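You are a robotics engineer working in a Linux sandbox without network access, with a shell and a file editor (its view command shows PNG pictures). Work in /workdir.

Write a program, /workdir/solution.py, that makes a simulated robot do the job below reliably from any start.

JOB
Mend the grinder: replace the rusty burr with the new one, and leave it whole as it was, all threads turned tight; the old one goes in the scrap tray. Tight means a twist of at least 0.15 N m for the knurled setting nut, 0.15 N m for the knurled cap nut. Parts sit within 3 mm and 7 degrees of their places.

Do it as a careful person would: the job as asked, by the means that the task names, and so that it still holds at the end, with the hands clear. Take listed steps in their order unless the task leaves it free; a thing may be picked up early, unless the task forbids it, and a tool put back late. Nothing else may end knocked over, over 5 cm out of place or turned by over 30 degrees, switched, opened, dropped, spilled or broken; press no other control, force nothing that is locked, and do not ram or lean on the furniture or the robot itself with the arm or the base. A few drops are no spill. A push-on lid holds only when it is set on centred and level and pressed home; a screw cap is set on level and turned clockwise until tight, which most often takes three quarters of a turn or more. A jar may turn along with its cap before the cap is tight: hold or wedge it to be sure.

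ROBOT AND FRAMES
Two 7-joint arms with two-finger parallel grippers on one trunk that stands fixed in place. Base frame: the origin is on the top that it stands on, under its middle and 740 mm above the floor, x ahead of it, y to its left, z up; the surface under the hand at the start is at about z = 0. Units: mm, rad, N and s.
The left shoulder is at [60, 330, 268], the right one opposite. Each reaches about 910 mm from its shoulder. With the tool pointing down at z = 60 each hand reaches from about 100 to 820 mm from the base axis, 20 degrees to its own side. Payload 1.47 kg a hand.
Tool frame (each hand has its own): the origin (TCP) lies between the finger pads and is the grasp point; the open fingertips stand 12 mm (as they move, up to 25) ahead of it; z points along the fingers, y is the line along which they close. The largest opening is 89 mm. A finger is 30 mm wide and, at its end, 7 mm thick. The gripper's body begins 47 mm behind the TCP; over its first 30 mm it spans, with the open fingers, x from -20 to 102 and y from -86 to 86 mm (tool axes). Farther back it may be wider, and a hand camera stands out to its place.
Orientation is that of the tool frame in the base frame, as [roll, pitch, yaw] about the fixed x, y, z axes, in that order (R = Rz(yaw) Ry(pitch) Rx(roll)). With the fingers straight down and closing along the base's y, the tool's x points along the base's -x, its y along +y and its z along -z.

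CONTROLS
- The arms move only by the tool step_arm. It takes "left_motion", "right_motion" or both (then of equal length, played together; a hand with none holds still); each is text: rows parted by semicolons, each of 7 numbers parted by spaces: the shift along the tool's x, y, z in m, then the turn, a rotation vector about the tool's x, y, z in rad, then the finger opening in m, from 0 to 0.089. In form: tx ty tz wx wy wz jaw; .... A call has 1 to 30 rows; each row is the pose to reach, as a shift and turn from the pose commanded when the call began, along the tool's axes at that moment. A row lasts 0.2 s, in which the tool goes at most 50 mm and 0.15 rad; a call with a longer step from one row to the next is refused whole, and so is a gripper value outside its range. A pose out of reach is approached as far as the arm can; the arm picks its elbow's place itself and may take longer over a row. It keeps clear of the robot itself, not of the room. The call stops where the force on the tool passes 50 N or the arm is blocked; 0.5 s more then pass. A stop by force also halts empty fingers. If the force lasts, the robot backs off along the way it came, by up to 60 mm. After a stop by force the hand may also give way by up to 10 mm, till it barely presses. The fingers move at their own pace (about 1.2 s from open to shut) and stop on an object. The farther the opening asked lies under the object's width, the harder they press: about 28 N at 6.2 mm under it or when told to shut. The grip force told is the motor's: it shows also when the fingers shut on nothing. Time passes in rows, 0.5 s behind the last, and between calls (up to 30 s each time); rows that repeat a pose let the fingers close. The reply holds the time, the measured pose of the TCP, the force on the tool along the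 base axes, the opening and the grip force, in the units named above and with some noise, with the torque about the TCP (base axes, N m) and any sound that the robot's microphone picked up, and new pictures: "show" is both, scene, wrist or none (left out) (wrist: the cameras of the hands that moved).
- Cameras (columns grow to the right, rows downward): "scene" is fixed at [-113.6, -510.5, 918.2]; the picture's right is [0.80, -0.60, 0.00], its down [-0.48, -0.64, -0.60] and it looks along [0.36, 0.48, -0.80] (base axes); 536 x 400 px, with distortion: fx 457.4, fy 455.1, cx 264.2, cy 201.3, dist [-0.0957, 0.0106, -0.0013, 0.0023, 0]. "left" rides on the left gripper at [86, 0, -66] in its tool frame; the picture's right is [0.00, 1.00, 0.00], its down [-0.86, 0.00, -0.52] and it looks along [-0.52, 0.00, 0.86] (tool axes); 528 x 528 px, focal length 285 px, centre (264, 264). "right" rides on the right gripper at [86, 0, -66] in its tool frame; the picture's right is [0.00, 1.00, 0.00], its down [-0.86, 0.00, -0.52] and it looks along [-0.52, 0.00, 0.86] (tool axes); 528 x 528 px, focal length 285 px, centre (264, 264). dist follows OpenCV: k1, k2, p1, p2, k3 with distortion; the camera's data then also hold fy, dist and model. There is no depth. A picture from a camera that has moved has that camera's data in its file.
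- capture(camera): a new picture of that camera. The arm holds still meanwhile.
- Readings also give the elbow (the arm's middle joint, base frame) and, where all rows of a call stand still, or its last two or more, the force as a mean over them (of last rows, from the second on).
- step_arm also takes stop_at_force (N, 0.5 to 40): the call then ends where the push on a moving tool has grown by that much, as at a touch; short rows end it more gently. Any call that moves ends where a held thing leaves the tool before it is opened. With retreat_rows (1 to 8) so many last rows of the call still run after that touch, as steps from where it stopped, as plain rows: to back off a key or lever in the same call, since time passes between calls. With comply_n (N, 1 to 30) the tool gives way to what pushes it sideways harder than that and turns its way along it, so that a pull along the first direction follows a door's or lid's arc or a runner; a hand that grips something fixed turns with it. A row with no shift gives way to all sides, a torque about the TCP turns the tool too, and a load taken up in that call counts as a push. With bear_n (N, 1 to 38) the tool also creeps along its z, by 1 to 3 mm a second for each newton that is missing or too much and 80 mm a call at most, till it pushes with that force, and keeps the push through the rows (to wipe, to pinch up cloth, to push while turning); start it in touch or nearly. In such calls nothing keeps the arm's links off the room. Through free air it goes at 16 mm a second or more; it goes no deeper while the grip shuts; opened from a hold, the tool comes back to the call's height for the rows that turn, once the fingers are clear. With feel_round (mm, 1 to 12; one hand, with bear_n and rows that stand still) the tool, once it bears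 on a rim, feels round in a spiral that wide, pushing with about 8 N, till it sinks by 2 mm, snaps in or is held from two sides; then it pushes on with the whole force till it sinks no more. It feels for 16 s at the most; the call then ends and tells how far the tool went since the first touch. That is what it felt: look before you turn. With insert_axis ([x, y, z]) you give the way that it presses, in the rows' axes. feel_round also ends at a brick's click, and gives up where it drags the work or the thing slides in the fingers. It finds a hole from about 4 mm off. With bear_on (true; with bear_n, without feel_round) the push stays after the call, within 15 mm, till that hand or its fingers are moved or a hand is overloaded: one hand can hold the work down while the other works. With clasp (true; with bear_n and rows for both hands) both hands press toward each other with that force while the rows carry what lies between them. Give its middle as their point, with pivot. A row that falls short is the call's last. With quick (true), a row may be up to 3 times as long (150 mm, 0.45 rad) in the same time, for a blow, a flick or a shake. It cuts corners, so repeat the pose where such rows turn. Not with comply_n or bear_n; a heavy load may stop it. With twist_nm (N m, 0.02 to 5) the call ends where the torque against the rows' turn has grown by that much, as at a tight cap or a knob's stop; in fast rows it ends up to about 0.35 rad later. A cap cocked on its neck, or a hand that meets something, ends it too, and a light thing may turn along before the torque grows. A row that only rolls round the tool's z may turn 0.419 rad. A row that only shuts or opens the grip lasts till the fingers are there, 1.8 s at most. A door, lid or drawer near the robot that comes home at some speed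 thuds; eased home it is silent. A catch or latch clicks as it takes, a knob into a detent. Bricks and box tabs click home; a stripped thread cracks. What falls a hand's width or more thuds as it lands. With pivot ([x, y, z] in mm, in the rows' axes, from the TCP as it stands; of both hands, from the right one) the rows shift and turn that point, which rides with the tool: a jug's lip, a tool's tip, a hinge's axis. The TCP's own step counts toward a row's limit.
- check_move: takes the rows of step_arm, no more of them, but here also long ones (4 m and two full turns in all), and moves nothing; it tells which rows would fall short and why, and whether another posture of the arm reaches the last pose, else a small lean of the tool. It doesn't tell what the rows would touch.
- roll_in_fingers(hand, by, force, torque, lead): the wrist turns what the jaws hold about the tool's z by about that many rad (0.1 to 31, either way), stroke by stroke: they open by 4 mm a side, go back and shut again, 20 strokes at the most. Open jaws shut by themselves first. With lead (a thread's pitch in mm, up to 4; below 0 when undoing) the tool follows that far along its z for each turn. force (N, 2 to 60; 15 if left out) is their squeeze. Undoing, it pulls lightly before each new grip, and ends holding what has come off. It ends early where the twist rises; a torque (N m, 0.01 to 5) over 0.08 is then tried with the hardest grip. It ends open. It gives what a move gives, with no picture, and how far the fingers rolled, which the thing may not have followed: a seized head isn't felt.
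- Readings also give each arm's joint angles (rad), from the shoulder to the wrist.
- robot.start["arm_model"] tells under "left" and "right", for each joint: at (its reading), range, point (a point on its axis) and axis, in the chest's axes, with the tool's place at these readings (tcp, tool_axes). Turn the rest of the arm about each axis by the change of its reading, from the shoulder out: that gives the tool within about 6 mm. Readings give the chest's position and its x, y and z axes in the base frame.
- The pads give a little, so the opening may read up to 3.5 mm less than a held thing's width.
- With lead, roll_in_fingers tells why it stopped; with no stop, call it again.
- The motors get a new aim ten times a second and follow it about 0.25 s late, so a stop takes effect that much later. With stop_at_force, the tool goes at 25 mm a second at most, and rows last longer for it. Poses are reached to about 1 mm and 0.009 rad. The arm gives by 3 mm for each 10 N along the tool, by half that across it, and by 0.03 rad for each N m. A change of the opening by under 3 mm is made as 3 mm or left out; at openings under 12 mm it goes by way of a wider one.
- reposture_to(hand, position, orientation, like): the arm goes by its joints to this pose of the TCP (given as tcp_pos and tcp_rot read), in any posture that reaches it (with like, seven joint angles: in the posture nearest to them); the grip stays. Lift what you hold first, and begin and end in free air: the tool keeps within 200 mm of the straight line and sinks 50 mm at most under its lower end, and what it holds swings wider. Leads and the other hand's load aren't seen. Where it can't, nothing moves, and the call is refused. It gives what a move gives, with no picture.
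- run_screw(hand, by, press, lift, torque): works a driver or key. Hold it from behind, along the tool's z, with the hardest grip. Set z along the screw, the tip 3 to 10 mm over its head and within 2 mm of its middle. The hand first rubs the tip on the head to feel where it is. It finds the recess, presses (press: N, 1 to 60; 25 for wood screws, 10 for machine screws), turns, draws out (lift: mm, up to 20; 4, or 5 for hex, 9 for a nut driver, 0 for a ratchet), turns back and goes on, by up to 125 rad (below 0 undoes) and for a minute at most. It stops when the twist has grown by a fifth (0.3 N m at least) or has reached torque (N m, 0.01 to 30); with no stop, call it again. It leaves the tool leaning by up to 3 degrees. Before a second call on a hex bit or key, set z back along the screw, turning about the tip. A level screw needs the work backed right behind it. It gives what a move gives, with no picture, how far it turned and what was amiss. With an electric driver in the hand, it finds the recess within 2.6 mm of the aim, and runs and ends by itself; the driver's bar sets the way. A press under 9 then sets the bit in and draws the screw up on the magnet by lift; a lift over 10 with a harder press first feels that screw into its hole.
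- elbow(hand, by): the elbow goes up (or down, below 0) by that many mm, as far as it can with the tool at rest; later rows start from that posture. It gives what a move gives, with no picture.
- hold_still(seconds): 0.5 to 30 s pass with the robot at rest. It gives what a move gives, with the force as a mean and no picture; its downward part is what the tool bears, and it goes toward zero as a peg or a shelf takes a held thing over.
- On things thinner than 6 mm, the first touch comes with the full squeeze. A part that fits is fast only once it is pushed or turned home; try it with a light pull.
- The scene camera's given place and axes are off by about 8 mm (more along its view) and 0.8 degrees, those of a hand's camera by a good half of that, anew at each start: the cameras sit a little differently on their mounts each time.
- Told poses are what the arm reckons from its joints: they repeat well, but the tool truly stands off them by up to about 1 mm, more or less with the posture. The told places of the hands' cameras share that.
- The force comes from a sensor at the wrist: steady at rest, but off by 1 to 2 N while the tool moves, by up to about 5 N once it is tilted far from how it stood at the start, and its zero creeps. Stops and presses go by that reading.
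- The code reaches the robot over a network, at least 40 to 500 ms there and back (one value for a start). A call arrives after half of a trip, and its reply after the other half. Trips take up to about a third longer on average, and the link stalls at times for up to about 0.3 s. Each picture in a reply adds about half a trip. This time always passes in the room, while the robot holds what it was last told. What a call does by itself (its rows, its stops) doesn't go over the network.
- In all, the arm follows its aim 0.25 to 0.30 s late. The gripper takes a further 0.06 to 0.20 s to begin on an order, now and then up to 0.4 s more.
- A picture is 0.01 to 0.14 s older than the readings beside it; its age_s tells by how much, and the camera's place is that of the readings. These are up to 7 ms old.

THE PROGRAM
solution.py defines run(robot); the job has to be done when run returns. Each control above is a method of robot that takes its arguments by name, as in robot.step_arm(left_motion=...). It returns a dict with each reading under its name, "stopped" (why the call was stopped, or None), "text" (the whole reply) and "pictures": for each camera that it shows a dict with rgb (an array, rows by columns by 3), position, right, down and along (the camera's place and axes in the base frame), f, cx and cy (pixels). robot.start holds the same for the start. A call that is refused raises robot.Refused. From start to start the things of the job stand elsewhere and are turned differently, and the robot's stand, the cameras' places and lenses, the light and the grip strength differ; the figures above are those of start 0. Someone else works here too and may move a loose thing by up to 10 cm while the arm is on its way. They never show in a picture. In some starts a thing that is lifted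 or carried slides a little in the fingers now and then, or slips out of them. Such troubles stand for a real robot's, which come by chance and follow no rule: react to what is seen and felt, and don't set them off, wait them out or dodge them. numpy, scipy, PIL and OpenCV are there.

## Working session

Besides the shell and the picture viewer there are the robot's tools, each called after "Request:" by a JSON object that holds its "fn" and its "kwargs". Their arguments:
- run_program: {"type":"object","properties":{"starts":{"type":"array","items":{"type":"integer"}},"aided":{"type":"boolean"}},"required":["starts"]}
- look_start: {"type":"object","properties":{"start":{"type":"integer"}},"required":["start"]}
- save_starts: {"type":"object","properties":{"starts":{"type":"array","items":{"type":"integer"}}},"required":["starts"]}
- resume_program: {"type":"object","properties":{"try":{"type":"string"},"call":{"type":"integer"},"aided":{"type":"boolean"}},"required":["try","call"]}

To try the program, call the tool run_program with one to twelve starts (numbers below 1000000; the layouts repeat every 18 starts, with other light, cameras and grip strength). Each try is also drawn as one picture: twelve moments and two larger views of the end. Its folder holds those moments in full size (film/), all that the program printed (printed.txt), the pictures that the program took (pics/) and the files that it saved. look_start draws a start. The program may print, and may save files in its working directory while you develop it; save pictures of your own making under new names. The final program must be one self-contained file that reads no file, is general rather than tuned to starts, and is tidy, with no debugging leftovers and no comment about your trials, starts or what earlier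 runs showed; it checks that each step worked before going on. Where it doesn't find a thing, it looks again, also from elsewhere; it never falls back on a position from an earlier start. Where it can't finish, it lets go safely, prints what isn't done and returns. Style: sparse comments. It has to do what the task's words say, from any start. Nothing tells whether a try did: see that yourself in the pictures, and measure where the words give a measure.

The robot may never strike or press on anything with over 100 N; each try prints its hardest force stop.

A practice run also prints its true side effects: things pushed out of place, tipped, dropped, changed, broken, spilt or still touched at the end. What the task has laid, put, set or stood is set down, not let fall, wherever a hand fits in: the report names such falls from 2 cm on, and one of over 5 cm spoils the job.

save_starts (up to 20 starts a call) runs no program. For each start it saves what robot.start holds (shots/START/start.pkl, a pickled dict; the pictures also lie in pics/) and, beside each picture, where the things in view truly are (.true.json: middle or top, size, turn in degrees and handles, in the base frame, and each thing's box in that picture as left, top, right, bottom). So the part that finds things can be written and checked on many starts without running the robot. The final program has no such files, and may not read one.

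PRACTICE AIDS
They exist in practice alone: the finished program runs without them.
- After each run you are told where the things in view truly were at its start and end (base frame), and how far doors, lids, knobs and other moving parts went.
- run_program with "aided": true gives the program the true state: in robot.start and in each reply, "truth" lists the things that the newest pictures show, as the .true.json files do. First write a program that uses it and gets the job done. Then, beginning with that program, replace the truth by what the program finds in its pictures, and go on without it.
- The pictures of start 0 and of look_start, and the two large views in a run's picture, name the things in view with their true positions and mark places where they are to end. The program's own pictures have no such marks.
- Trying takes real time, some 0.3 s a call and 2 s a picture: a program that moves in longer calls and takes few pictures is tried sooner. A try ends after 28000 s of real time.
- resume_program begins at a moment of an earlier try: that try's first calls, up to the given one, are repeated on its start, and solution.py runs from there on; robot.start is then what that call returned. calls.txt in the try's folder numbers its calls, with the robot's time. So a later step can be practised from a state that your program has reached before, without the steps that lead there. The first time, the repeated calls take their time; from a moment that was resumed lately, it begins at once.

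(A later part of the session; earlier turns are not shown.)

```bash
cd /workdir && sed -n 1,430p src/f_job.py
```

```text
# ---------------------------------------------------------------- the scene

TIGHT = 0.3
ATTEMPTS = 12


class Bench:
    """What stands where, and how the hands find it and find room."""

    def __init__(self, robot):
        self.hands = [Hand(robot, "left"), Hand(robot, "right")]
        self.hand, self.shunned = self.hands[0], None
        self.parts = grinder_parts()
        self.old_burr, _, self.hopper, _, self.crank, self.cap = self.parts
        self.new_burr = replace(self.old_burr, name="new burr", tint=STEEL)
        self.fitted = list(self.parts)
        self.table = Table()
        self.grinder = self.tray = self.mat = None

    def use_hand(self, *places):
        """The hand that best reaches the grinder and these places, with the other one out of its way."""
        wrists = np.array([at(self.grinder.p, 480)] + [at(p, 280) for p in places])

        def cost(hand):
            by_other_arm = any(flat_distance(p, hand.other_shoulder) < 175 for p in places)
            return max(650, *hand.span(wrists)) + 200 * by_other_arm + 1000 * (hand is self.shunned)

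        hand = min(self.hands, key=cost)
        if hand is not self.hand:
            self.hand.stand_by()
            self.hand = hand
            hand.raise_elbow()
        elif hand.wound:
            hand.raise_elbow()
        if not hand.calibrated:
            self.calibrate(hand)
        return hand

    def look_down(self, hand, p, z, twist=0.0):
        hand.travel(Pose(at(p, z), facing(hand.bearing(p) + twist)))
        return hand.look()

    def survey(self):
        """Look over the table till the grinder, the tray and the mat are found."""
        best = GLIMPSED
        for x, y in ((310, 230), (270, 150), (290, 340)):
            for hand in sorted(self.hands, key=lambda h: h.side * h.pose.p[1]):
                hand.travel(Pose(np.array([x, hand.side * y, 350.0]), facing(0.0)))
            for hand in self.hands:
                view = hand.look()
                self.note_table(view)
                value, pose = search(view, replace(BOX, core=stack(self.fitted)),
                                     np.array([270, hand.side * 0.6 * y, 0]), 260, BOX_WALLS)
                if value > best:
                    best, self.grinder = value, pose
            if all(thing is not None for thing in (self.grinder, self.tray, self.mat)):
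                self.hands[1].stand_by()
                return
        raise Setback("the grinder, the tray or the mat was not found")

    def note_table(self, view):
        self.table.add(view)
        self.tray = find_patch(view, "red", 26, (110, 130)) or self.tray
        self.mat = find_patch(view, "blue", MAT_TOP, (110, 110)) or self.mat

    def calibrate(self, hand):
        """Find how the camera sits on the hand by looking at the grinder from three sides."""
        hand.jaw = 89.0
        aside = upright(self.grinder.p, hand.bearing(self.grinder.p)).place([0, hand.side * 50, 0])
        views = [self.look_down(hand, aside, 300)]
        rough = self.find_grinder(views[0], 30, GLIMPSED)
        views += [self.look_down(hand, rough.p, z, twist) for twist, z in ((1.6, 250), (-1.6, 235))]
        fit = calibrate(views, [*stack(self.fitted), *BOX.extras], rough, hand.told_mount)
        if not fit:
            raise Setback("the views of the grinder do not agree")
        (hand.mount, self.grinder), hand.calibrated = fit, True
        for view in views:
            self.table.add(view)

    def find_grinder(self, view, radius, least=SEEN):
        for reach in (radius, 130):
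            value, pose = search(view, replace(BOX, core=stack(self.fitted)), at(self.grinder.p, 0), reach, BOX_WALLS)
            if value > least:
                return upright(at(pose.p, 0), self.grinder.yaw + wrap(pose.yaw - self.grinder.yaw, BOX.period))
        raise Setback("the grinder is not where it was")

    def check_grinder(self, view, but=None):
        """Bring the grinder's pose up to date, and make sure that it stands under the hand."""
        before, hand = self.grinder, self.hand
        solids = assembly([part for part in self.fitted if part is not but])
        hidden_by = BOX_WALLS + ([Placed(s, but.seated) for s in but.solids] if but in self.fitted else [])
        if hand.part:
            hidden_by += [Placed(s, before.inverse() @ view.tool @ hand.hold) for s in hand.part.solids]
        shifts = disc_of_shifts(8, 0.5)
        pose = Pose(before.p + shifts[view.scan(solids, before, shifts, hidden_by=hidden_by).argmax()], before.R)
        pose = refine([view], solids, pose, [3, 3, 0.01, 0, 0, 0.05], hidden_by=hidden_by)
        if view.score(solids, pose, hidden_by) > SEEN:
            self.grinder = pose
        else:
            self.grinder = self.find_grinder(self.look_down(hand, before.p, 340), 25)
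        if flat_distance(before.p, self.grinder.p) > 4:
            raise Setback("the grinder has moved")

    def others(self, part):
        """What can hide a part on the grinder, in the grinder's frame."""
        return assembly([other for other in self.fitted if other is not part]) + BOX_WALLS

    def on_grinder(self, view, part):
        """The height of a part on the shaft, or None if it is not there."""
        best, top = (SEEN, None), SHAFT_TOP - (50 if part is self.hopper else 0)
        for low in np.arange(part.seat - 1, top, 12):
            hidden_by = [Placed(solid, upright(-low * UP)) for solid in self.others(part)]
            rises = np.arange(0, 12, 0.5)
            scores = view.scan(part.shape.core, self.grinder @ upright(low * UP), np.outer(rises, UP), 0.5, 1.5, hidden_by)
            if scores.max() > best[0]:
                best = scores.max(), low + rises[scores.argmax()]
        return best[1]

    def note_yaw(self, view, part):
        """Measure how the hopper or the crank is turned on the grinder; a loose crank sags."""
        trials = [self.grinder @ Pose(part.seat * UP, rot_z(part.yaw + by) @ rot_y(sag))
                  for by in np.arange(-0.5, 0.5, 0.03 / part.shape.period) * part.shape.period
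                  for sag in (0.0, 0.13)[:1 + (part is self.crank)]]
        pose = max(trials, key=lambda trial: view.scan(part.shape.extras, trial, disc_of_shifts(1.5, 1), 1.0).max())
        pose = refine([view], part.solids, pose, [0.5, 0.5, 1, 0.02, 0.02, 0.05])
        if view.score(part.shape.extras, pose) < 0.25:
            raise Setback(f"the turn of the {part.name} could not be seen")
        part.yaw = wrap(pose.yaw - self.grinder.yaw)
        if part.home_yaw is None:
            part.home_yaw = part.yaw

    def level_at(self, view, part, p):
        """The height of what a part stands on, by the colour round its foot."""
        if p[2] > BOX_TOP / 2:
            return BOX_TOP
        angles = np.linspace(0, 2 * PI, 24)
        ring = view.project(p + (part.radius + 6) * np.c_[np.cos(angles), np.sin(angles), 0 * angles])
        for base, colour, level in ((self.mat, "blue", MAT_TOP), (self.tray, "red", TRAY_FLOOR)):
            if flat_distance(p, base.p) < 100 and view.sample(view.coloured(colour), ring).mean() > 0.3:
                return level
        return 0.0

    def spot(self, view, part, radius):
        """Look for a standing part round its last place."""
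        value, pose = search(view, part.shape, part.pose.p, radius)
        level = self.level_at(view, part, pose.p)
        if abs(level - pose.p[2]) > 2:
            value, pose = search(view, part.shape, view.on_level(view.project(pose.p), level), 6)
        part.lost = value < SEEN + 0.1
        if not part.lost:
            yaw = part.pose.yaw + wrap(pose.yaw - part.pose.yaw, part.shape.period or 2 * PI)
            part.pose = upright(at(pose.p, level), yaw)
        return not part.lost

    def loose(self, but):
        return [part for part in self.parts + [self.new_burr]
                if part.pose is not None and not part.lost and part not in (but, *self.fitted)]

    def things(self, but):
        """Points on the grinder and on each loose part whose place is known."""
        return ([self.grinder.place(cloud(assembly(self.fitted) + BOX_WALLS))]
                + [part.pose.place(part.points) for part in self.loose(but)])

    def unexplained(self, view, part):
        """The places on the table where the view shows something of a part's colour that is not accounted for."""
        odd = view.open & (part.unlike(view.tints) < 2.5) & ~(view.coloured("wood") | view.coloured("blue") | view.coloured("red"))
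        for points in self.things(part):
            odd &= 1 - view.silhouette(points)
        odd = cv2.morphologyEx(odd, cv2.MORPH_OPEN, np.ones((3, 3), np.uint8))
        odd = cv2.dilate(odd, cv2.getStructuringElement(cv2.MORPH_ELLIPSE, (int(part.radius / 2 + 2) | 1,) * 2))
        places = view.on_level(np.argwhere(odd[::2, ::2])[:, ::-1] * 2, 8) - 8 * UP
        in_range = (places[:, 0] > 45) & (np.linalg.norm(places - view.camera.p, axis=1) < 520)
        off_arms = np.linalg.norm(abs(places[:, :2]) - abs(self.hand.shoulder[:2]), axis=1) > 80
        return places[self.on_ground(places) & in_range & off_arms]

    def on_ground(self, points):
        closed = cv2.morphologyEx(self.ground().astype(np.uint8), cv2.MORPH_CLOSE, np.ones((11, 11), np.uint8))
        return closed[self.table.cells(points)] > 0

    def ground(self):
        """The cells of the table that hold nothing but known things."""
        known = self.table.disc(self.grinder.p, 95) | self.table.disc(self.tray.p, 95) | self.table.disc(self.mat.p, 85)
        patches = cv2.morphologyEx((self.table.bare | known).astype(np.uint8), cv2.MORPH_OPEN, np.ones((5, 5), np.uint8))
        labels = cv2.connectedComponents(patches)[1]
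        return labels == labels[self.table.cells(self.grinder.p)]

    def locate(self, part):
        """Find a part that has been dropped or moved, however it lies.

        Weak leads wait till a round of looks is over; a place from which it could not be taken comes last.
        """
        near = [(part.pose.p, 234, twist) for twist in (0.0, 2.1, -2.1)]
        over = [(self.grinder.p, 240, twist) for twist in (0.0, 1.6, -1.6)]
        wide = [(np.array([300, y, 0]), 340, twist) for y in (0, 250, -250) for twist in (1.5, -1.5)]
        doubtful = [p for p in part.finds if sum(np.linalg.norm(p - q) < 8 for q in part.finds) > 2]
        rejected = list(doubtful)
        for looks in (over, near, wide) if flat_distance(part.pose.p, self.grinder.p) < 70 else (near, over, wide):
            leads = []
            for look in looks:
                view = self.look_round(*look)
                if look is over[0] and self.fits_next(part) and self.on_grinder(view, part) is not None:
                    self.fitted.append(part)
                    part.lost = False
                    return
                self.note_table(view)
                leads = sorted(leads + self.leads(view, part, looks is over), key=lambda lead: -lead[0])
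                tries = len(rejected) + 4
                for value, place in leads:
                    fresh = sum(np.linalg.norm(place - other) < 15 for other in rejected) < 1 + (value > SEEN)
                    if fresh and value > (0.2 if look is looks[-1] else 0.45) and len(rejected) < tries:
                        if self.inspect(part, place):
                            return
                        rejected.append(place)
        if not (doubtful and self.inspect(part, doubtful[-1])):
            raise Missing(f"the {part.name} was not found")

    def leads(self, view, part, on_top):
        """The places, with their scores, where a view may show a part: on the table and, if asked, on the grinder."""
        fits = guesses([view], part, self.unexplained(view, part))
        if on_top and self.hopper not in self.fitted:
            top = disc_of_shifts(64, 2)
            top = top[np.linalg.norm(top, axis=1) > 28 + 0.3 * part.radius]
            fits += guesses([view], part, self.grinder.place(top + BOX_TOP * UP))
        return [(value, middle_of(part, pose)) for value, pose in self.weigh([view], part, fits)[:3]]

    def weigh(self, views, part, fits):
        """Fits, best first, with marks off for a wrong or common colour, an echo, and running into known things or clutter."""
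        solids = ([Placed(solid, self.grinder) for solid in assembly(self.fitted) + BOX_WALLS]
                  + [Placed(wall, self.tray) for wall in TRAY[1:]]
                  + [Placed(solid, other.pose) for other in self.loose(part) for solid in other.solids])

        def doubt(pose):
            points = pose.place(part.points)
            unlike = min(part.unlike(np.median(view.sample(view.tints, view.project(points)), axis=0)) for view in views)
            inside = np.any([solid.contains(points) for solid in solids], axis=0).mean()
            novelty = np.mean([view.novelty(points) for view in views]) if part.tint is STEEL else 1.0
            return (0.015 * max(0, unlike ** 2 - 2) + 0.8 * max(0, echo(views, part, pose) - 0.18) + 0.8 * max(0, 0.33 - novelty)
                    + 2 * inside + 0.15 * (1 - self.on_ground(points).mean()))

        return sorted(((value - doubt(pose), pose) for value, pose in fits), key=lambda fit: -fit[0])

    def look_round(self, p, z, twist):
        """Look down from over a place, or from as near to it as there is room."""
        hand = self.use_hand(p)
        hand.jaw = 89.0
        options = [Pose(np.array([x, p[1], z]), facing(hand.bearing(p) + twist)) for x in np.arange(max(p[0], 140), 130, -40.0)]
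        hand.travel(self.roomiest(hand, options, 89.0, extra=lambda pose: flat_distance(pose.p, p)))
        return hand.look()

    def fits_next(self, part):
        return len(self.fitted) == (0 if part.shape is BURR else self.parts.index(part))

    def inspect(self, part, place):
        """Look at a place from close by and from two sides; tells if the part rests there."""
        hand, views, things = self.use_hand(place), [], np.vstack(self.things(part))
        hand.jaw = 89.0
        options = [Pose(at(place, place[2] + z), facing(hand.bearing(place) + twist))
                   for twist in np.arange(-2.4, 2.5, 0.3) for z in np.array([70, 110, 160, 220]) + np.ptp(part.points[:, 2])]

        def cost(pose):
            sight = np.linspace(place + 10 * UP, pose.place(hand.mount.p), 12)[1:9]
            gap = np.linalg.norm(things[::3, None] - sight, axis=2).min()
            again = any(abs(wrap(pose.yaw - view.tool.yaw)) < 1.3 for view in views)
            return pose.p[2] / 2 + 6 * max(0, 20 - gap) + 300 * again

        for _ in range(2):
            with suppress(OutOfReach):
                hand.travel(self.roomiest(hand, options, 89.0, extra=cost))
                views.append(hand.look())
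                views[-1].cover(things, place + 10 * UP)
        if not views:
            return False
        place = at(place, self.level_at(views[0], part, place))
        fits = guesses(views, part, place + disc_of_shifts(25, 1.5), close=True)
        value, pose = self.weigh(views, part, [(value - 0.03 * np.clip(abs(middle_of(part, pose)[2] - place[2]) - 2, 0, 7), pose)
                                               for value, pose in fits])[0]
        if value < (0.8 * SEEN if part.tint is STEEL else SEEN):      # steel mirrors the table
            return False
        if part.shape is SETTING_NUT and pose.R[:, 2] @ part.pose.R[:, 2] < 0:
            pose = part.upended(pose)       # its two sides look alike
        part.pose = pose if pose.tilt > 0.3 else upright(at(pose.p, self.level_at(views[0], part, pose.p)), pose.yaw)
        if part is self.hopper and pose.tilt <= 0.3:
            self.spot(views[-1], part, 6)
        part.lost, part.finds = False, (*part.finds, middle_of(part, part.pose))
        return True

    def crowding(self, but):
        flat = [self.tray.place(cloud(TRAY)), self.mat.place(cloud(MAT))]
        return self.table.crowding(self.ground(), self.things(but) + flat)

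    def roomiest(self, hand, options, opening, but=None, extra=lambda pose: 0.0, then=None):
        """Of some poses for the tool, the one within reach that has most room and strains the arm least.

        If `then` is given, the pose that lies so far from it counts as well.
        """
        crowding, points = self.crowding(but), hand.points(opening)

        def stages(pose):
            return [pose, pose @ then] if then else [pose]

        def cost(pose):
            twist = abs(wrap(pose.yaw - hand.bearing(pose.p)))
            strain = max(hand.strain(pose.place(WRIST)), hand.strain(at(pose.place(WRIST), 480)))
            tries = sum(flat_distance(b.p, pose.p) < 15 and np.linalg.norm(turn_between(b.R, pose.R)) < 0.25
                        for b in hand.blocked)
            return crowding(pose.place(points)) + strain + 10 * twist + 500 * (twist > 2.75) + 400 * tries

        ranked = sorted(((sum(map(cost, stages(pose))) + extra(pose), pose) for pose in options), key=lambda item: item[0])
        for value, pose in ranked[:30]:
            if value < math.inf and all(map(hand.can_reach, stages(pose))):
                return pose
        raise OutOfReach(f"the {hand.name} hand does not reach there")

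    def parking(self, hand, tool, twists, then=None):
        """A pose on a bare place near the grinder, for a tool pose that puts the held part on the origin."""
        covered = ~(self.table.bare & self.ground()) | self.table.disc(self.tray.p, 75) | self.table.disc(self.mat.p, 65)
        for points in self.things(hand.part):
            covered[self.table.cells(points)] = True
        room = cv2.distanceTransform((~covered).astype(np.uint8), cv2.DIST_L2, 5) * self.table.CELL
        places = self.table.points[46:112:4, 60:260:4].reshape(-1, 3)
        footprint = (tool @ hand.hold).place(hand.part.points[::5])
        poses = [upright(p, hand.bearing(p) + twist) for p in places[room[self.table.cells(places)] > 30] for twist in twists]

        def cost(pose):
            place = pose @ tool.inverse()
            gap = room[self.table.cells(place.place(footprint))].min()
            cramp = max(0, 200 - flat_distance(place.p, POST), *(230 - flat_distance(place.p, h.shoulder) for h in self.hands))
            return 0.4 * flat_distance(pose.p, self.grinder.p) + 0.04 * max(0, 85 - gap) ** 2 + 1000 * (gap < 10) + 3 * cramp

        options = sorted((pose @ tool for pose in poses), key=lambda pose: cost(pose) + hand.strain(pose.place(WRIST)))
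        return self.roomiest(hand, options[:400], hand.gripped + 20, hand.part, cost, then)


# ---------------------------------------------------------------- the job

class Repair(Bench):
    def __init__(self, robot):
        super().__init__(robot)
        self.plan = ([(self.take_off, part) for part in reversed(self.parts)]
                     + [(self.put_on, part) for part in [self.new_burr] + self.parts[1:]]
                     + [(self.line_up, self.crank), (self.tighten, self.cap)])
        self.corrections = 0

    def run(self):
        self.persist(self.survey)
        self.persist(self.note_crank)
        searches = 2
        while self.plan:
            try:
                self.persist(self.hand.raise_elbow)
                self.persist(*self.plan[0])
                self.plan.pop(0)
            except Missing:
                if self.hopper.lost or not searches:
                    raise
                searches -= 1
                self.plan_search()

    def plan_search(self):
        """A part that is nowhere to be seen may be in or under the hopper, so that has to go."""
        (step, missing), above = self.plan[0], self.fitted[2:]
        dig = [(self.take_off, part) for part in [*reversed(above), missing]]
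        if self.hopper not in self.fitted:
            self.plan.insert(0, (self.move_aside, self.hopper))
        elif step == self.put_on:
            self.plan = dig + [(self.put_on, part) for part in above] + self.plan
        else:
            self.plan = dig + self.plan[len(dig):]

    def persist(self, step, *arguments):
        self.shunned = None
        for attempt in range(ATTEMPTS):
            try:
                if attempt:
                    self.back_off()
                if self.hand is self.shunned and self.hand.part:
                    self.park(self.hand)
                return step(*arguments)
            except Setback as setback:
                print(setback)
                if attempt == ATTEMPTS - 1 or isinstance(setback, Missing):
                    raise
                if isinstance(setback, OutOfReach) or attempt % 4 == 3:
                    self.shunned = self.hand

    def back_off(self):
        hand = self.hand
        if hand.part in self.fitted:
            hand.let_go()
        elif not hand.part and hand.opening > 3 and hand.jaw < 45:
            hand.set_jaw(min(89.0, max(hand.opening + 10, 45.0)))
        if hand.shortfalls > 3:
            hand.work_free()
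        try:
            self.rise(hand)
        except OutOfReach:
            hand.shy_away()
            self.rise(hand)

    def leave(self):
        """Set down what is still held, and clear the hands."""
        for last_resort in (False, False, True):
            try:
                self.back_off()
                if self.hand.part and not last_resort:
                    self.park(self.hand)
                return self.hand.stand_by()
            except Setback as setback:
                print(setback)

    def note_crank(self):
        hand = self.use_hand()
        view = self.look_down(hand, self.grinder.p, 270, 0.8)
        self.check_grinder(view, self.crank)
        self.note_yaw(view, self.crank)
        self.hopper.yaw = self.crank.yaw

    # ------------------------------------------------------------ handling

    def best_grip(self, hand, part, pose, leans=()):
        """The tool's axes for gripping a standing part; other leans than its own serve only where it is hemmed in."""
        headings = pose.yaw + np.array([0, PI]) if part.shape.period else hand.bearing(pose.p) + np.arange(-10, 11) * 0.25

        def cost(grip):
            """A part that is not round fixes the tool's twist on the grinder, too."""
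            on_grinder = grip.yaw - pose.yaw + self.grinder.yaw + (part.home_yaw or part.yaw)
            twist = abs(wrap(on_grinder - hand.bearing(self.grinder.p))) if part.shape.period else 0
            off = abs(lean_of(grip.R) - part.lean)
            return 10 * twist + 400 * (twist > 2.75) + 120 * (off > 0.01) + 100 * off
```

```bash
cd /workdir && sed -n 431,870p src/f_job.py
```

```text
        options = [grip_pose(part, pose.p, facing(heading, lean)) for heading in headings for lean in (part.lean, *leans)]
        return self.roomiest(hand, options, part.width + 12, part, cost).R

    def close_in(self, hand, goal, slack=3.0):
        """Go straight down to a grip."""
        hand.move(Pose(at(goal.p, hand.pose.p[2]), goal.R), rest=3)
        hand.tare = hand.force
        if hand.lower(goal, 4, slack):
            hand.shift(UP)

    def grip(self, hand, part, pose, axes):
        hand.jaw = part.width + 12
        self.close_in(hand, grip_pose(part, pose.p, axes))
        hand.shut_on(part)
        hand.hold = hand.measured.inverse() @ pose
        hand.hold.p[1] = 0.0

    def check_hold(self, hand, view):
        """Measure how the part sits in the fingers; tells whether it sits as it was taken."""
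        part, pivot, before = hand.part, np.array([0, 0, 18.0]), view.tool @ hand.hold
        shifts = disc_of_shifts(10, 0.5)[:, [0, 2, 1]] @ view.tool.R.T
        fits, give = [], 0.003 if part is self.cap else 0.03       # a dome's outline does not show its tilt
        for tilt in np.arange(-10, 11, 2) * give:
            pose = view.tool @ Pose(pivot - rot_y(tilt) @ pivot, rot_y(tilt)) @ hand.hold
            scores = view.scan(part.solids, pose, shifts, spacing=1.5) - 0.006 * np.linalg.norm(shifts, axis=1)
            fits.append(refine([view], part.solids, Pose(pose.p + shifts[scores.argmax()], pose.R),
                               [1, 0.3, 1, 0.005, give, 0.05 * bool(part.shape.period)], view.tool))
        pose = max(fits, key=lambda fit: view.score(part.solids, fit) - 0.6 * np.linalg.norm(turn_between(before.R, fit.R))
                   - 0.006 * np.linalg.norm(fit.p - before.p))
        if view.score(part.solids, pose) < 0.3:
            return False
        sunk = before.p[2] - pose.p[2]
        if abs(sunk) < 2.5:
            # The camera judges distance less well than the height at the grip was known.
            ray = pose.place(part.points.mean(axis=0)) - view.camera.p
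            pose = Pose(pose.p + 0.8 * sunk * ray / ray[2], pose.R)
        hand.hold = view.tool.inverse() @ pose
        askew = math.acos(min(1.0, (facing(0, part.lean) @ hand.hold.R)[2, 2]))
        return abs(sunk) < 5 and askew < (0.06 if part.pitch else 0.2)

    def rise(self, hand):
        """Go straight up, giving way where the held part binds on the shaft."""
        for _ in range(5):
            if not hand.move(hand.high(hand.pose), step=5, stop_at_force=6):
                return
            hand.shift(0.15 * at(hand.force, 0) - 2 * UP)
        raise Setback("the hand could not rise freely")

    def take(self, part, to=None):
        """Get a part into a hand, standing, from wherever it is."""
        places = [] if to is None else [to]
        for _ in range(10):
            if self.hand.part is part:
                return self.hand
            if self.hand.part:
                self.park(self.hand)
            if part in self.fitted:
                self.lift_off(self.use_hand(*places), part)
            elif part.lost:
                self.locate(part)
            elif part is self.crank and (part.pose.tilt > 2.4 or part.pose.R[2, 0] < -0.7):
                self.topple(self.use_hand(part.pose.p), part)
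            elif part.pose.tilt > 0.3:
                self.stand_up(self.use_hand(part.pose.p), part)
            else:
                self.pick_up(self.use_hand(part.pose.p, *places), part)
        raise Setback(f"the {part.name} could not be taken")

    def pick_up(self, hand, part):
        before = part.pose
        try:
            axes = self.best_grip(hand, part, before, (0.6, 0.3, 0.0, -0.3, -0.6))
        except OutOfReach:
            return self.stand_up(hand, part)
        if self.hemmed_in(hand, part, grip_pose(part, before.p, axes), part.width + 12):
            return self.stand_up(hand, part) if part is self.crank else self.make_room(hand, part)
        hand.jaw = part.width + 20
        hand.travel(grip_pose(part, before.p + 45 * UP, axes))
        if self.spot(hand.look(), part, 14) and flat_distance(before.p, part.pose.p) < 6:
            self.grip(hand, part, part.pose, rot_z(part.pose.yaw - before.yaw) @ axes if part.shape.period else axes)
            hand.shift(15 * UP, step=8)
            if abs(lean_of(axes) - part.lean) > 0.01:
                self.park(hand)

    def stand_up(self, hand, part):
        """Take a part in any way that serves and set it down in the open, tipped toward its foot if there is room for that."""
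        pose, grips = part.pose, list(side_grips(part))
        least = min((tipping(part, grip)[0] for grip in grips), default=0.0)

        def cost(grip):
            gap = tipping(part, grip)[0] - least
            return 300 * gap + 30 * abs(lean_of(grip.R)) if gap < 0.25 else 350 + 150 * abs(lean_of(grip.R))

        try:
            goal = self.roomiest(hand, grips, part.shape.girth, part, cost)
        except OutOfReach:
            part.lost = True
            raise
        if self.hemmed_in(hand, part, goal, part.shape.girth):
            return self.make_room(hand, part)
        if cost(goal) < 350:
            lean, then = tipping(part, goal)[1], None
        else:
            lean = lean_of(goal.R)
            then = goal.inverse() @ min(grips, key=lambda grip: cost(grip) + abs(wrap(grip.yaw - goal.yaw)))
        hand.jaw = part.shape.girth
        hand.travel(Pose(goal.p + (np.ptp(pose.place(part.points)[:, 2]) + 20) * UP, goal.R))
        part.lost = True
        self.close_in(hand, goal, 7.0)
        hand.shut_on(part, anyhow=True)
        hand.hold = hand.measured.inverse() @ pose
        hand.shift(15 * UP, step=8)
        tool = Pose(np.zeros(3), facing(0, lean))
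        tool = Pose(-middle_of(part, tool @ hand.hold), tool.R)
        try:
            self.set_down(hand, self.parking(hand, tool, (-1.8, -1.5, -1.2, 1.2, 1.5, 1.8), then), 20.0)
        except Setback:
            if hand.part:
                self.set_down(hand, goal, 20.0)
            raise
        finally:
            part.lost = True

    def hemmed_in(self, hand, part, grip, opening):
        tried = any(flat_distance(pose.p, grip.p) < 30 for pose in hand.blocked)
        on_table = middle_of(part, part.pose)[2] < 20 and flat_distance(part.pose.p, self.tray.p) > 60
        return on_table and self.crowding(part)(grip.place(hand.points(opening))) > (60 if tried else 600)

    def make_room(self, hand, part):
        if self.hopper in self.loose(part) and flat_distance(self.hopper.pose.p, middle_of(part, part.pose)) < 105:
            self.move_aside(self.hopper)
            part.lost = True
        else:
            self.push(hand, part, middle_of(part, part.pose), np.arange(0, 2 * PI, PI / 18), 0, 75)

    def move_aside(self, part):
        hand = self.take(part)
        self.table.bare &= ~self.table.disc(part.pose.p, 50)
        self.park(hand)

    def topple(self, hand, crank):
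        """Push a crank that stands on its knob over on its side."""
        points, across = crank.pose.place(crank.points), crank.pose.R[:, 1]
        ground, height = points[:, 2].min(), 0.7 * np.ptp(points[:, 2])
        foot = at(points[abs(points[:, 2] - ground - height) < 3].mean(axis=0), ground)
        headings = math.atan2(across[1], across[0]) + np.add.outer([-PI / 2, PI / 2], [-0.3, 0, 0.3]).ravel()
        self.push(hand, crank, foot, headings, height, 50)

    def push(self, hand, part, foot, headings, height, far):
        """Push a part toward more room with the shut fingers, which pass at a height over a point on the ground."""
        points, crowding = part.pose.place(part.points), self.crowding(part)
        met = points[np.linalg.norm(points[:, :2] - foot[:2], axis=1) < (20 if height else math.inf)]
        options, stroke = [], upright([0, far, 0])
        for heading, lean in product(headings, (-0.9, -0.6, -0.3, 0.0, 0.3, 0.6)):
            R = facing(heading, lean)
            tip = foot + (((met - foot) @ R[:, 1]).min() - 13) * R[:, 1] + max(height, 3 + 15 * abs(math.sin(lean))) * UP
            options.append(Pose(tip - fingertip(0) * R[:, 2], R))

        def cost(pose):
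            way, halfway = pose.R[:, 1], pose.place(hand.points(0.0) + stroke.p / 2)
            return (crowding(halfway) + sum(crowding(points + share * far * way) for share in (0.3, 0.6, 0.9)) / 3
                    - 3 * flat_distance(foot + 0.9 * far * way, self.grinder.p) + 50 * abs(lean_of(pose.R)))

        start = self.roomiest(hand, options, 0.0, part, cost, stroke)
        hand.jaw, part.lost = 0.0, True
        hand.travel(Pose(start.p + 45 * UP, start.R))
        hand.lower(start, 4, 5.0)
        hand.move(hand.pose @ stroke, step=4, stop_at_force=4)
        hand.shift(3 * UP - 8 * start.R[:, 1])
        part.pose = upright(at(hand.pose.place([0, 30, 25]), 0))

    def set_down(self, hand, goal, slack=12.0):
        """Lower the held part till it touches, near this pose of the tool, and let go."""
        part = hand.part
        hand.travel(Pose(goal.p + 42 * UP, goal.R))
        touched = hand.shift(-32 * UP, step=5, stop_at_force=3) or hand.shift(-18 * UP, step=2, stop_at_force=3)
        if not touched or hand.measured.p[2] > goal.p[2] + slack:
            self.table.bare &= ~self.table.disc(hand.held.p, 30)
            raise Setback(f"the {part.name} did not meet the surface where it should")
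        hand.let_go()
        hand.shift(-48 * hand.pose.R[:, 2])

    def stand_on(self, hand, foot, heading):
        """Stand the held part on a point, and see that it stays there."""
        part = hand.part
        hand.travel(hand.pose_for(foot + 42 * UP, heading))
        self.check_hold(hand, hand.look())
        self.set_down(hand, hand.pose_for(foot, heading))
        part.pose = upright(at(part.pose.p, foot[2]), part.pose.yaw)
        if not self.spot(hand.look(), part, 10):
            raise Setback(f"the {part.name} does not stand where it was put")

    def park(self, hand):
        goal = self.parking(hand, hand.pose_for(np.zeros(3), 0.0), np.arange(-2.0, 2.1, 0.5))
        self.stand_on(hand, at((goal @ hand.hold).p, 0), goal.yaw)

    # ------------------------------------------------------------ taking apart

    def take_off(self, part):
        if part is self.old_burr:
            self.scrap(self.take(part, self.tray.p))
        else:
            self.park(self.take(part))

    def hover(self, hand, part, axes):
        """Look at the grinder from above it, ready to go down on a part; gives the view."""
        hand.jaw = part.width + 20
        hand.travel(grip_pose(part, at(self.grinder.p, CLEAR_HEIGHT + 3 - part.tip), axes))
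        view = hand.look()
        self.check_grinder(view, part)
        return view

    def lift_off(self, hand, part):
        before = self.grinder @ part.seated
        axes = self.best_grip(hand, part, before)
        view = self.hover(hand, part, axes)
        height = self.on_grinder(view, part) or part.seat
        if height < part.seat + 4 and not part.pitch:
            height = part.seat
        if part.shape.period:
            self.note_yaw(view, part)
            axes = rot_z(wrap(self.grinder.yaw + part.yaw - before.yaw, PI)) @ axes
        if part.pitch:
            hand.spin(-hand.STROKE - hand.roll)
            axes = facing(hand.pose.yaw)
        try:
            self.grip(hand, part, self.grinder @ upright(height * UP, part.yaw), axes)
        except Setback:
            if self.on_grinder(view, part) is None:
                self.fitted.remove(part)
                part.pose, part.lost = self.grinder, True
            raise
        if part.pitch:
            self.unscrew(hand, part)
        self.fitted.remove(part)
        part.lost = False
        try:
            self.rise(hand)
        except Setback:
            if hand.part:
                self.fitted.append(part)
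            raise

    def unscrew(self, hand, part):
        for _ in range(12):
            angle = hand.STROKE - hand.roll
            level = hand.pose.p[2] + part.pitch * angle / (2 * PI)
            hand.spin(angle, level + 1 - hand.pose.p[2], rest=3)
            if not self.threaded(hand):
                return
            hand.regrip(at(self.grinder.p, level), -hand.STROKE)
        raise Setback(f"the {part.name} did not come free")

    def threaded(self, hand):
        """Pull lightly to feel whether the nut is held by its thread."""
        start = hand.measured.p[2]
        for _ in range(5):
            if hand.force[2] - hand.tare[2] < -2.0:
                return True
            if hand.measured.p[2] > start + 2.5:
                return False
            hand.shift(1.2 * UP, rest=3)
        return True

    def scrap(self, hand):
        part = hand.part
        for twist, z in ((0.0, 260), (1.3, 300), (-1.3, 300), (0.0, 310)):
            heading = hand.bearing(self.tray.p) + twist
            hand.travel(hand.high(Pose(upright(self.tray.p, heading).place([50, 0, z]), facing(heading, part.lean))))
            tray = find_patch(hand.look(), "red", 26, (110, 130))
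            if tray:
                break
        else:
            raise Setback("the scrap tray was not found")
        self.tray, foot = tray, tray.place(TRAY_FLOOR * UP)
        self.stand_on(hand, foot, heading_of(self.best_grip(hand, part, upright(foot))))
        if part.pose.p[2] != TRAY_FLOOR or flat_distance(part.pose.p, tray.p) > 35:
            raise Setback("the rusty burr is not in the tray")

    # ------------------------------------------------------------ putting together

    def put_on(self, part):
        if part.pose is None:
            self.find_spare(part)
        if self.hand.part is part:
            self.park(self.hand)    # after a setback it needs a fresh grip
            if part.pitch and part.misses > 1:
                part.pose, part.misses = part.upended(part.pose), 0     # a nut goes on one way up only
        hand = self.take(part)
        self.slip_on(hand, part)
        if part.pitch:
            self.screw_on(hand, part, tight=part is not self.cap)
        else:
            self.fitted.append(part)
        hand.release()
        self.verify(hand, part)

    def find_spare(self, part):
        hand = self.use_hand(self.mat.p)
        hand.jaw = 89.0
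        part.pose = upright(at(self.mat.p, MAT_TOP))
        self.spot(self.look_down(hand, self.mat.p, 150), part, 60)

    def verify(self, hand, part):
        """See that a part sits at its height and is turned as it was."""
        view = hand.look()
        self.check_grinder(view, part)
        height = self.on_grinder(view, part)
        if height is None:
            view = self.hover(hand, part, facing(hand.bearing(self.grinder.p), part.lean))
            height = self.on_grinder(view, part)
        if height is None or abs(height - part.seat) > (6 if part is self.crank else 3):
            raise Setback(f"the {part.name} does not sit in its place")
        if part.shape.period:
            self.note_yaw(view, part)
            if abs(wrap(part.yaw - part.home_yaw - part.drag, part.shape.period)) > 0.07:
                raise Setback(f"the {part.name} is not turned as it was")

    def slip_on(self, hand, part):
        """Lower the held part over the shaft till it rests on its seat or on the start of its thread."""
        if part.shape.period:
            part.yaw = part.home_yaw + part.drag
            heading = hand.heading_for(self.grinder.yaw + part.yaw)
        else:
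            heading = heading_of(self.best_grip(hand, part, self.grinder @ part.seated))
        hand.travel(hand.pose_for(at(self.grinder.p, CLEAR_HEIGHT), heading))
        view = hand.look()
        if not self.check_hold(hand, view):
            raise Setback(f"the {part.name} did not sit well in the fingers")
        self.check_grinder(view)
        if part.shape.period:
            heading = hand.heading_for(self.grinder.yaw + part.yaw)
        if part.pitch:
            hand.spin(hand.STROKE - hand.roll)
            heading = hand.pose.yaw
        rest, entry = part.seat + part.thread, SHAFT_TOP - (50 if part is self.hopper else 0)
        level, offset = entry + 4, np.zeros(3)
        for attempt in range(12):
            hand.move(hand.pose_for(at(self.grinder.p + offset, level), heading), rest=3)
            if level > entry:
                hand.tare = hand.force
            hand.shift((rest - 6 - level) * UP, step=3, stop_at_force=4 if level > entry else 7)
            if hand.held.p[2] < min(rest + 4, entry - 1.7):
                return
            level, push = hand.held.p[2] + 3, at(hand.force - hand.tare, 0)
            hand.shift(3 * UP)
            if level < entry:
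                offset = at(hand.held.p - self.grinder.p, 0) + 0.12 * push + rot_z(2.4 * attempt) @ [1 + 0.15 * attempt, 0, 0]
            elif np.linalg.norm(push) > 0.7 and np.linalg.norm(offset) < 2.5:
                offset = offset + push / np.linalg.norm(push)
            else:
                offset = rot_z(2.4 * attempt) @ [1.5 + 0.12 * attempt, 0, 0]
        part.misses += 1
        raise Setback(f"the {part.name} did not go over the shaft")

    def screw_on(self, hand, part, tight):
        about = at(hand.hold.p, 0)
        for stroke in range(14):
            angle, rate = hand.STROKE + hand.roll, 0.25 if stroke < 5 and not hand.held.p[2] < part.seat + 1.5 else 0.1
            firm = hand.spin(-angle, -part.pitch * angle / (2 * PI), rate, about, twist_nm=0.1)
            level = hand.pose.p[2]
            if part not in self.fitted:
                if not firm and not self.threaded(hand):
                    part.misses += 1
                    raise Setback(f"the thread of the {part.name} did not catch")
                self.fitted.append(part)
            if firm and (not tight or self.twist_home(hand)):
                if hand.held.p[2] > part.seat + 3.5:
                    raise Setback(f"the {part.name} binds before it is down")
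                return
            hand.regrip(at(self.grinder.p, level), hand.STROKE)
            about = np.zeros(3)
        raise Setback(f"the {part.name} did not tighten")

    def twist_home(self, hand):
        """Turn in small steps, reading the twist at rest; where the fingers slip, a little less has to do."""
        most = 0.0
        for _ in range(16):
            if most > TIGHT or hand.roll < -hand.STROKE - 0.15:
                break
            hand.spin(-0.05, rest=2)
            most = max(most, hand.torque[2])
        return most > 0.7 * TIGHT

    def crank_error(self, hand):
        heading = self.grinder.yaw + self.crank.home_yaw
        heading += PI * (abs(wrap(heading - hand.bearing(self.grinder.p))) > PI / 2)
        self.note_yaw(self.hover(hand, self.cap, facing(heading)), self.crank)
        return wrap(self.crank.yaw - self.crank.home_yaw)

    def grip_cap(self, hand, roll):
        self.hover(hand, self.cap, facing(hand.pose.yaw))
        hand.spin(roll - hand.roll)
        self.grip(hand, self.cap, self.grinder @ self.cap.seated, facing(hand.pose.yaw))

    def line_up(self, crank):
        """Where the crank stands askew, ease the cap nut and shut the fingers round the knob's place."""
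        hand = self.use_hand()
        while self.corrections < 5 and not -0.035 < self.crank_error(hand) < 0.065:
            self.corrections += 1
            home = self.grinder @ upright(crank.seat * UP, crank.home_yaw + 0.035)
            grips = [grip_pose(crank, home.place([72, 0, 17]), facing(home.yaw + side)) for side in (0, PI)]
            grip = self.roomiest(hand, grips, 60.0)
            self.grip_cap(hand, min(hand.roll, 1.5))
            hand.spin(1.0, 0.2, 0.1, rest=1)
            hand.release()
            hand.jaw = 80.0
            hand.travel(hand.high(grip))
            self.close_in(hand, grip)
            hand.set_jaw(24.0)
            hand.set_jaw(45.0)
            self.grip_cap(hand, hand.STROKE)
            self.screw_on(hand, self.cap, tight=False)
            hand.release()

    def tighten(self, cap):
        hand = self.use_hand()
        self.grip_cap(hand, hand.STROKE)
        self.screw_on(hand, cap, tight=True)
        hand.release()
        self.verify(hand, cap)
        if abs(self.crank_error(hand)) > 0.08:
            if self.corrections < 3:
                self.plan += [(self.line_up, self.crank), (self.tighten, cap)]
            else:
                print("Not done: the crank is not turned as it was")


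def run(robot):
    repair = Repair(robot)
    try:
        repair.run()
    except Setback:
        print("Not done:", ", ".join(f"{step.__name__.replace('_', ' ')} the {part.name}" for step, part in repair.plan))
    repair.leave()
```

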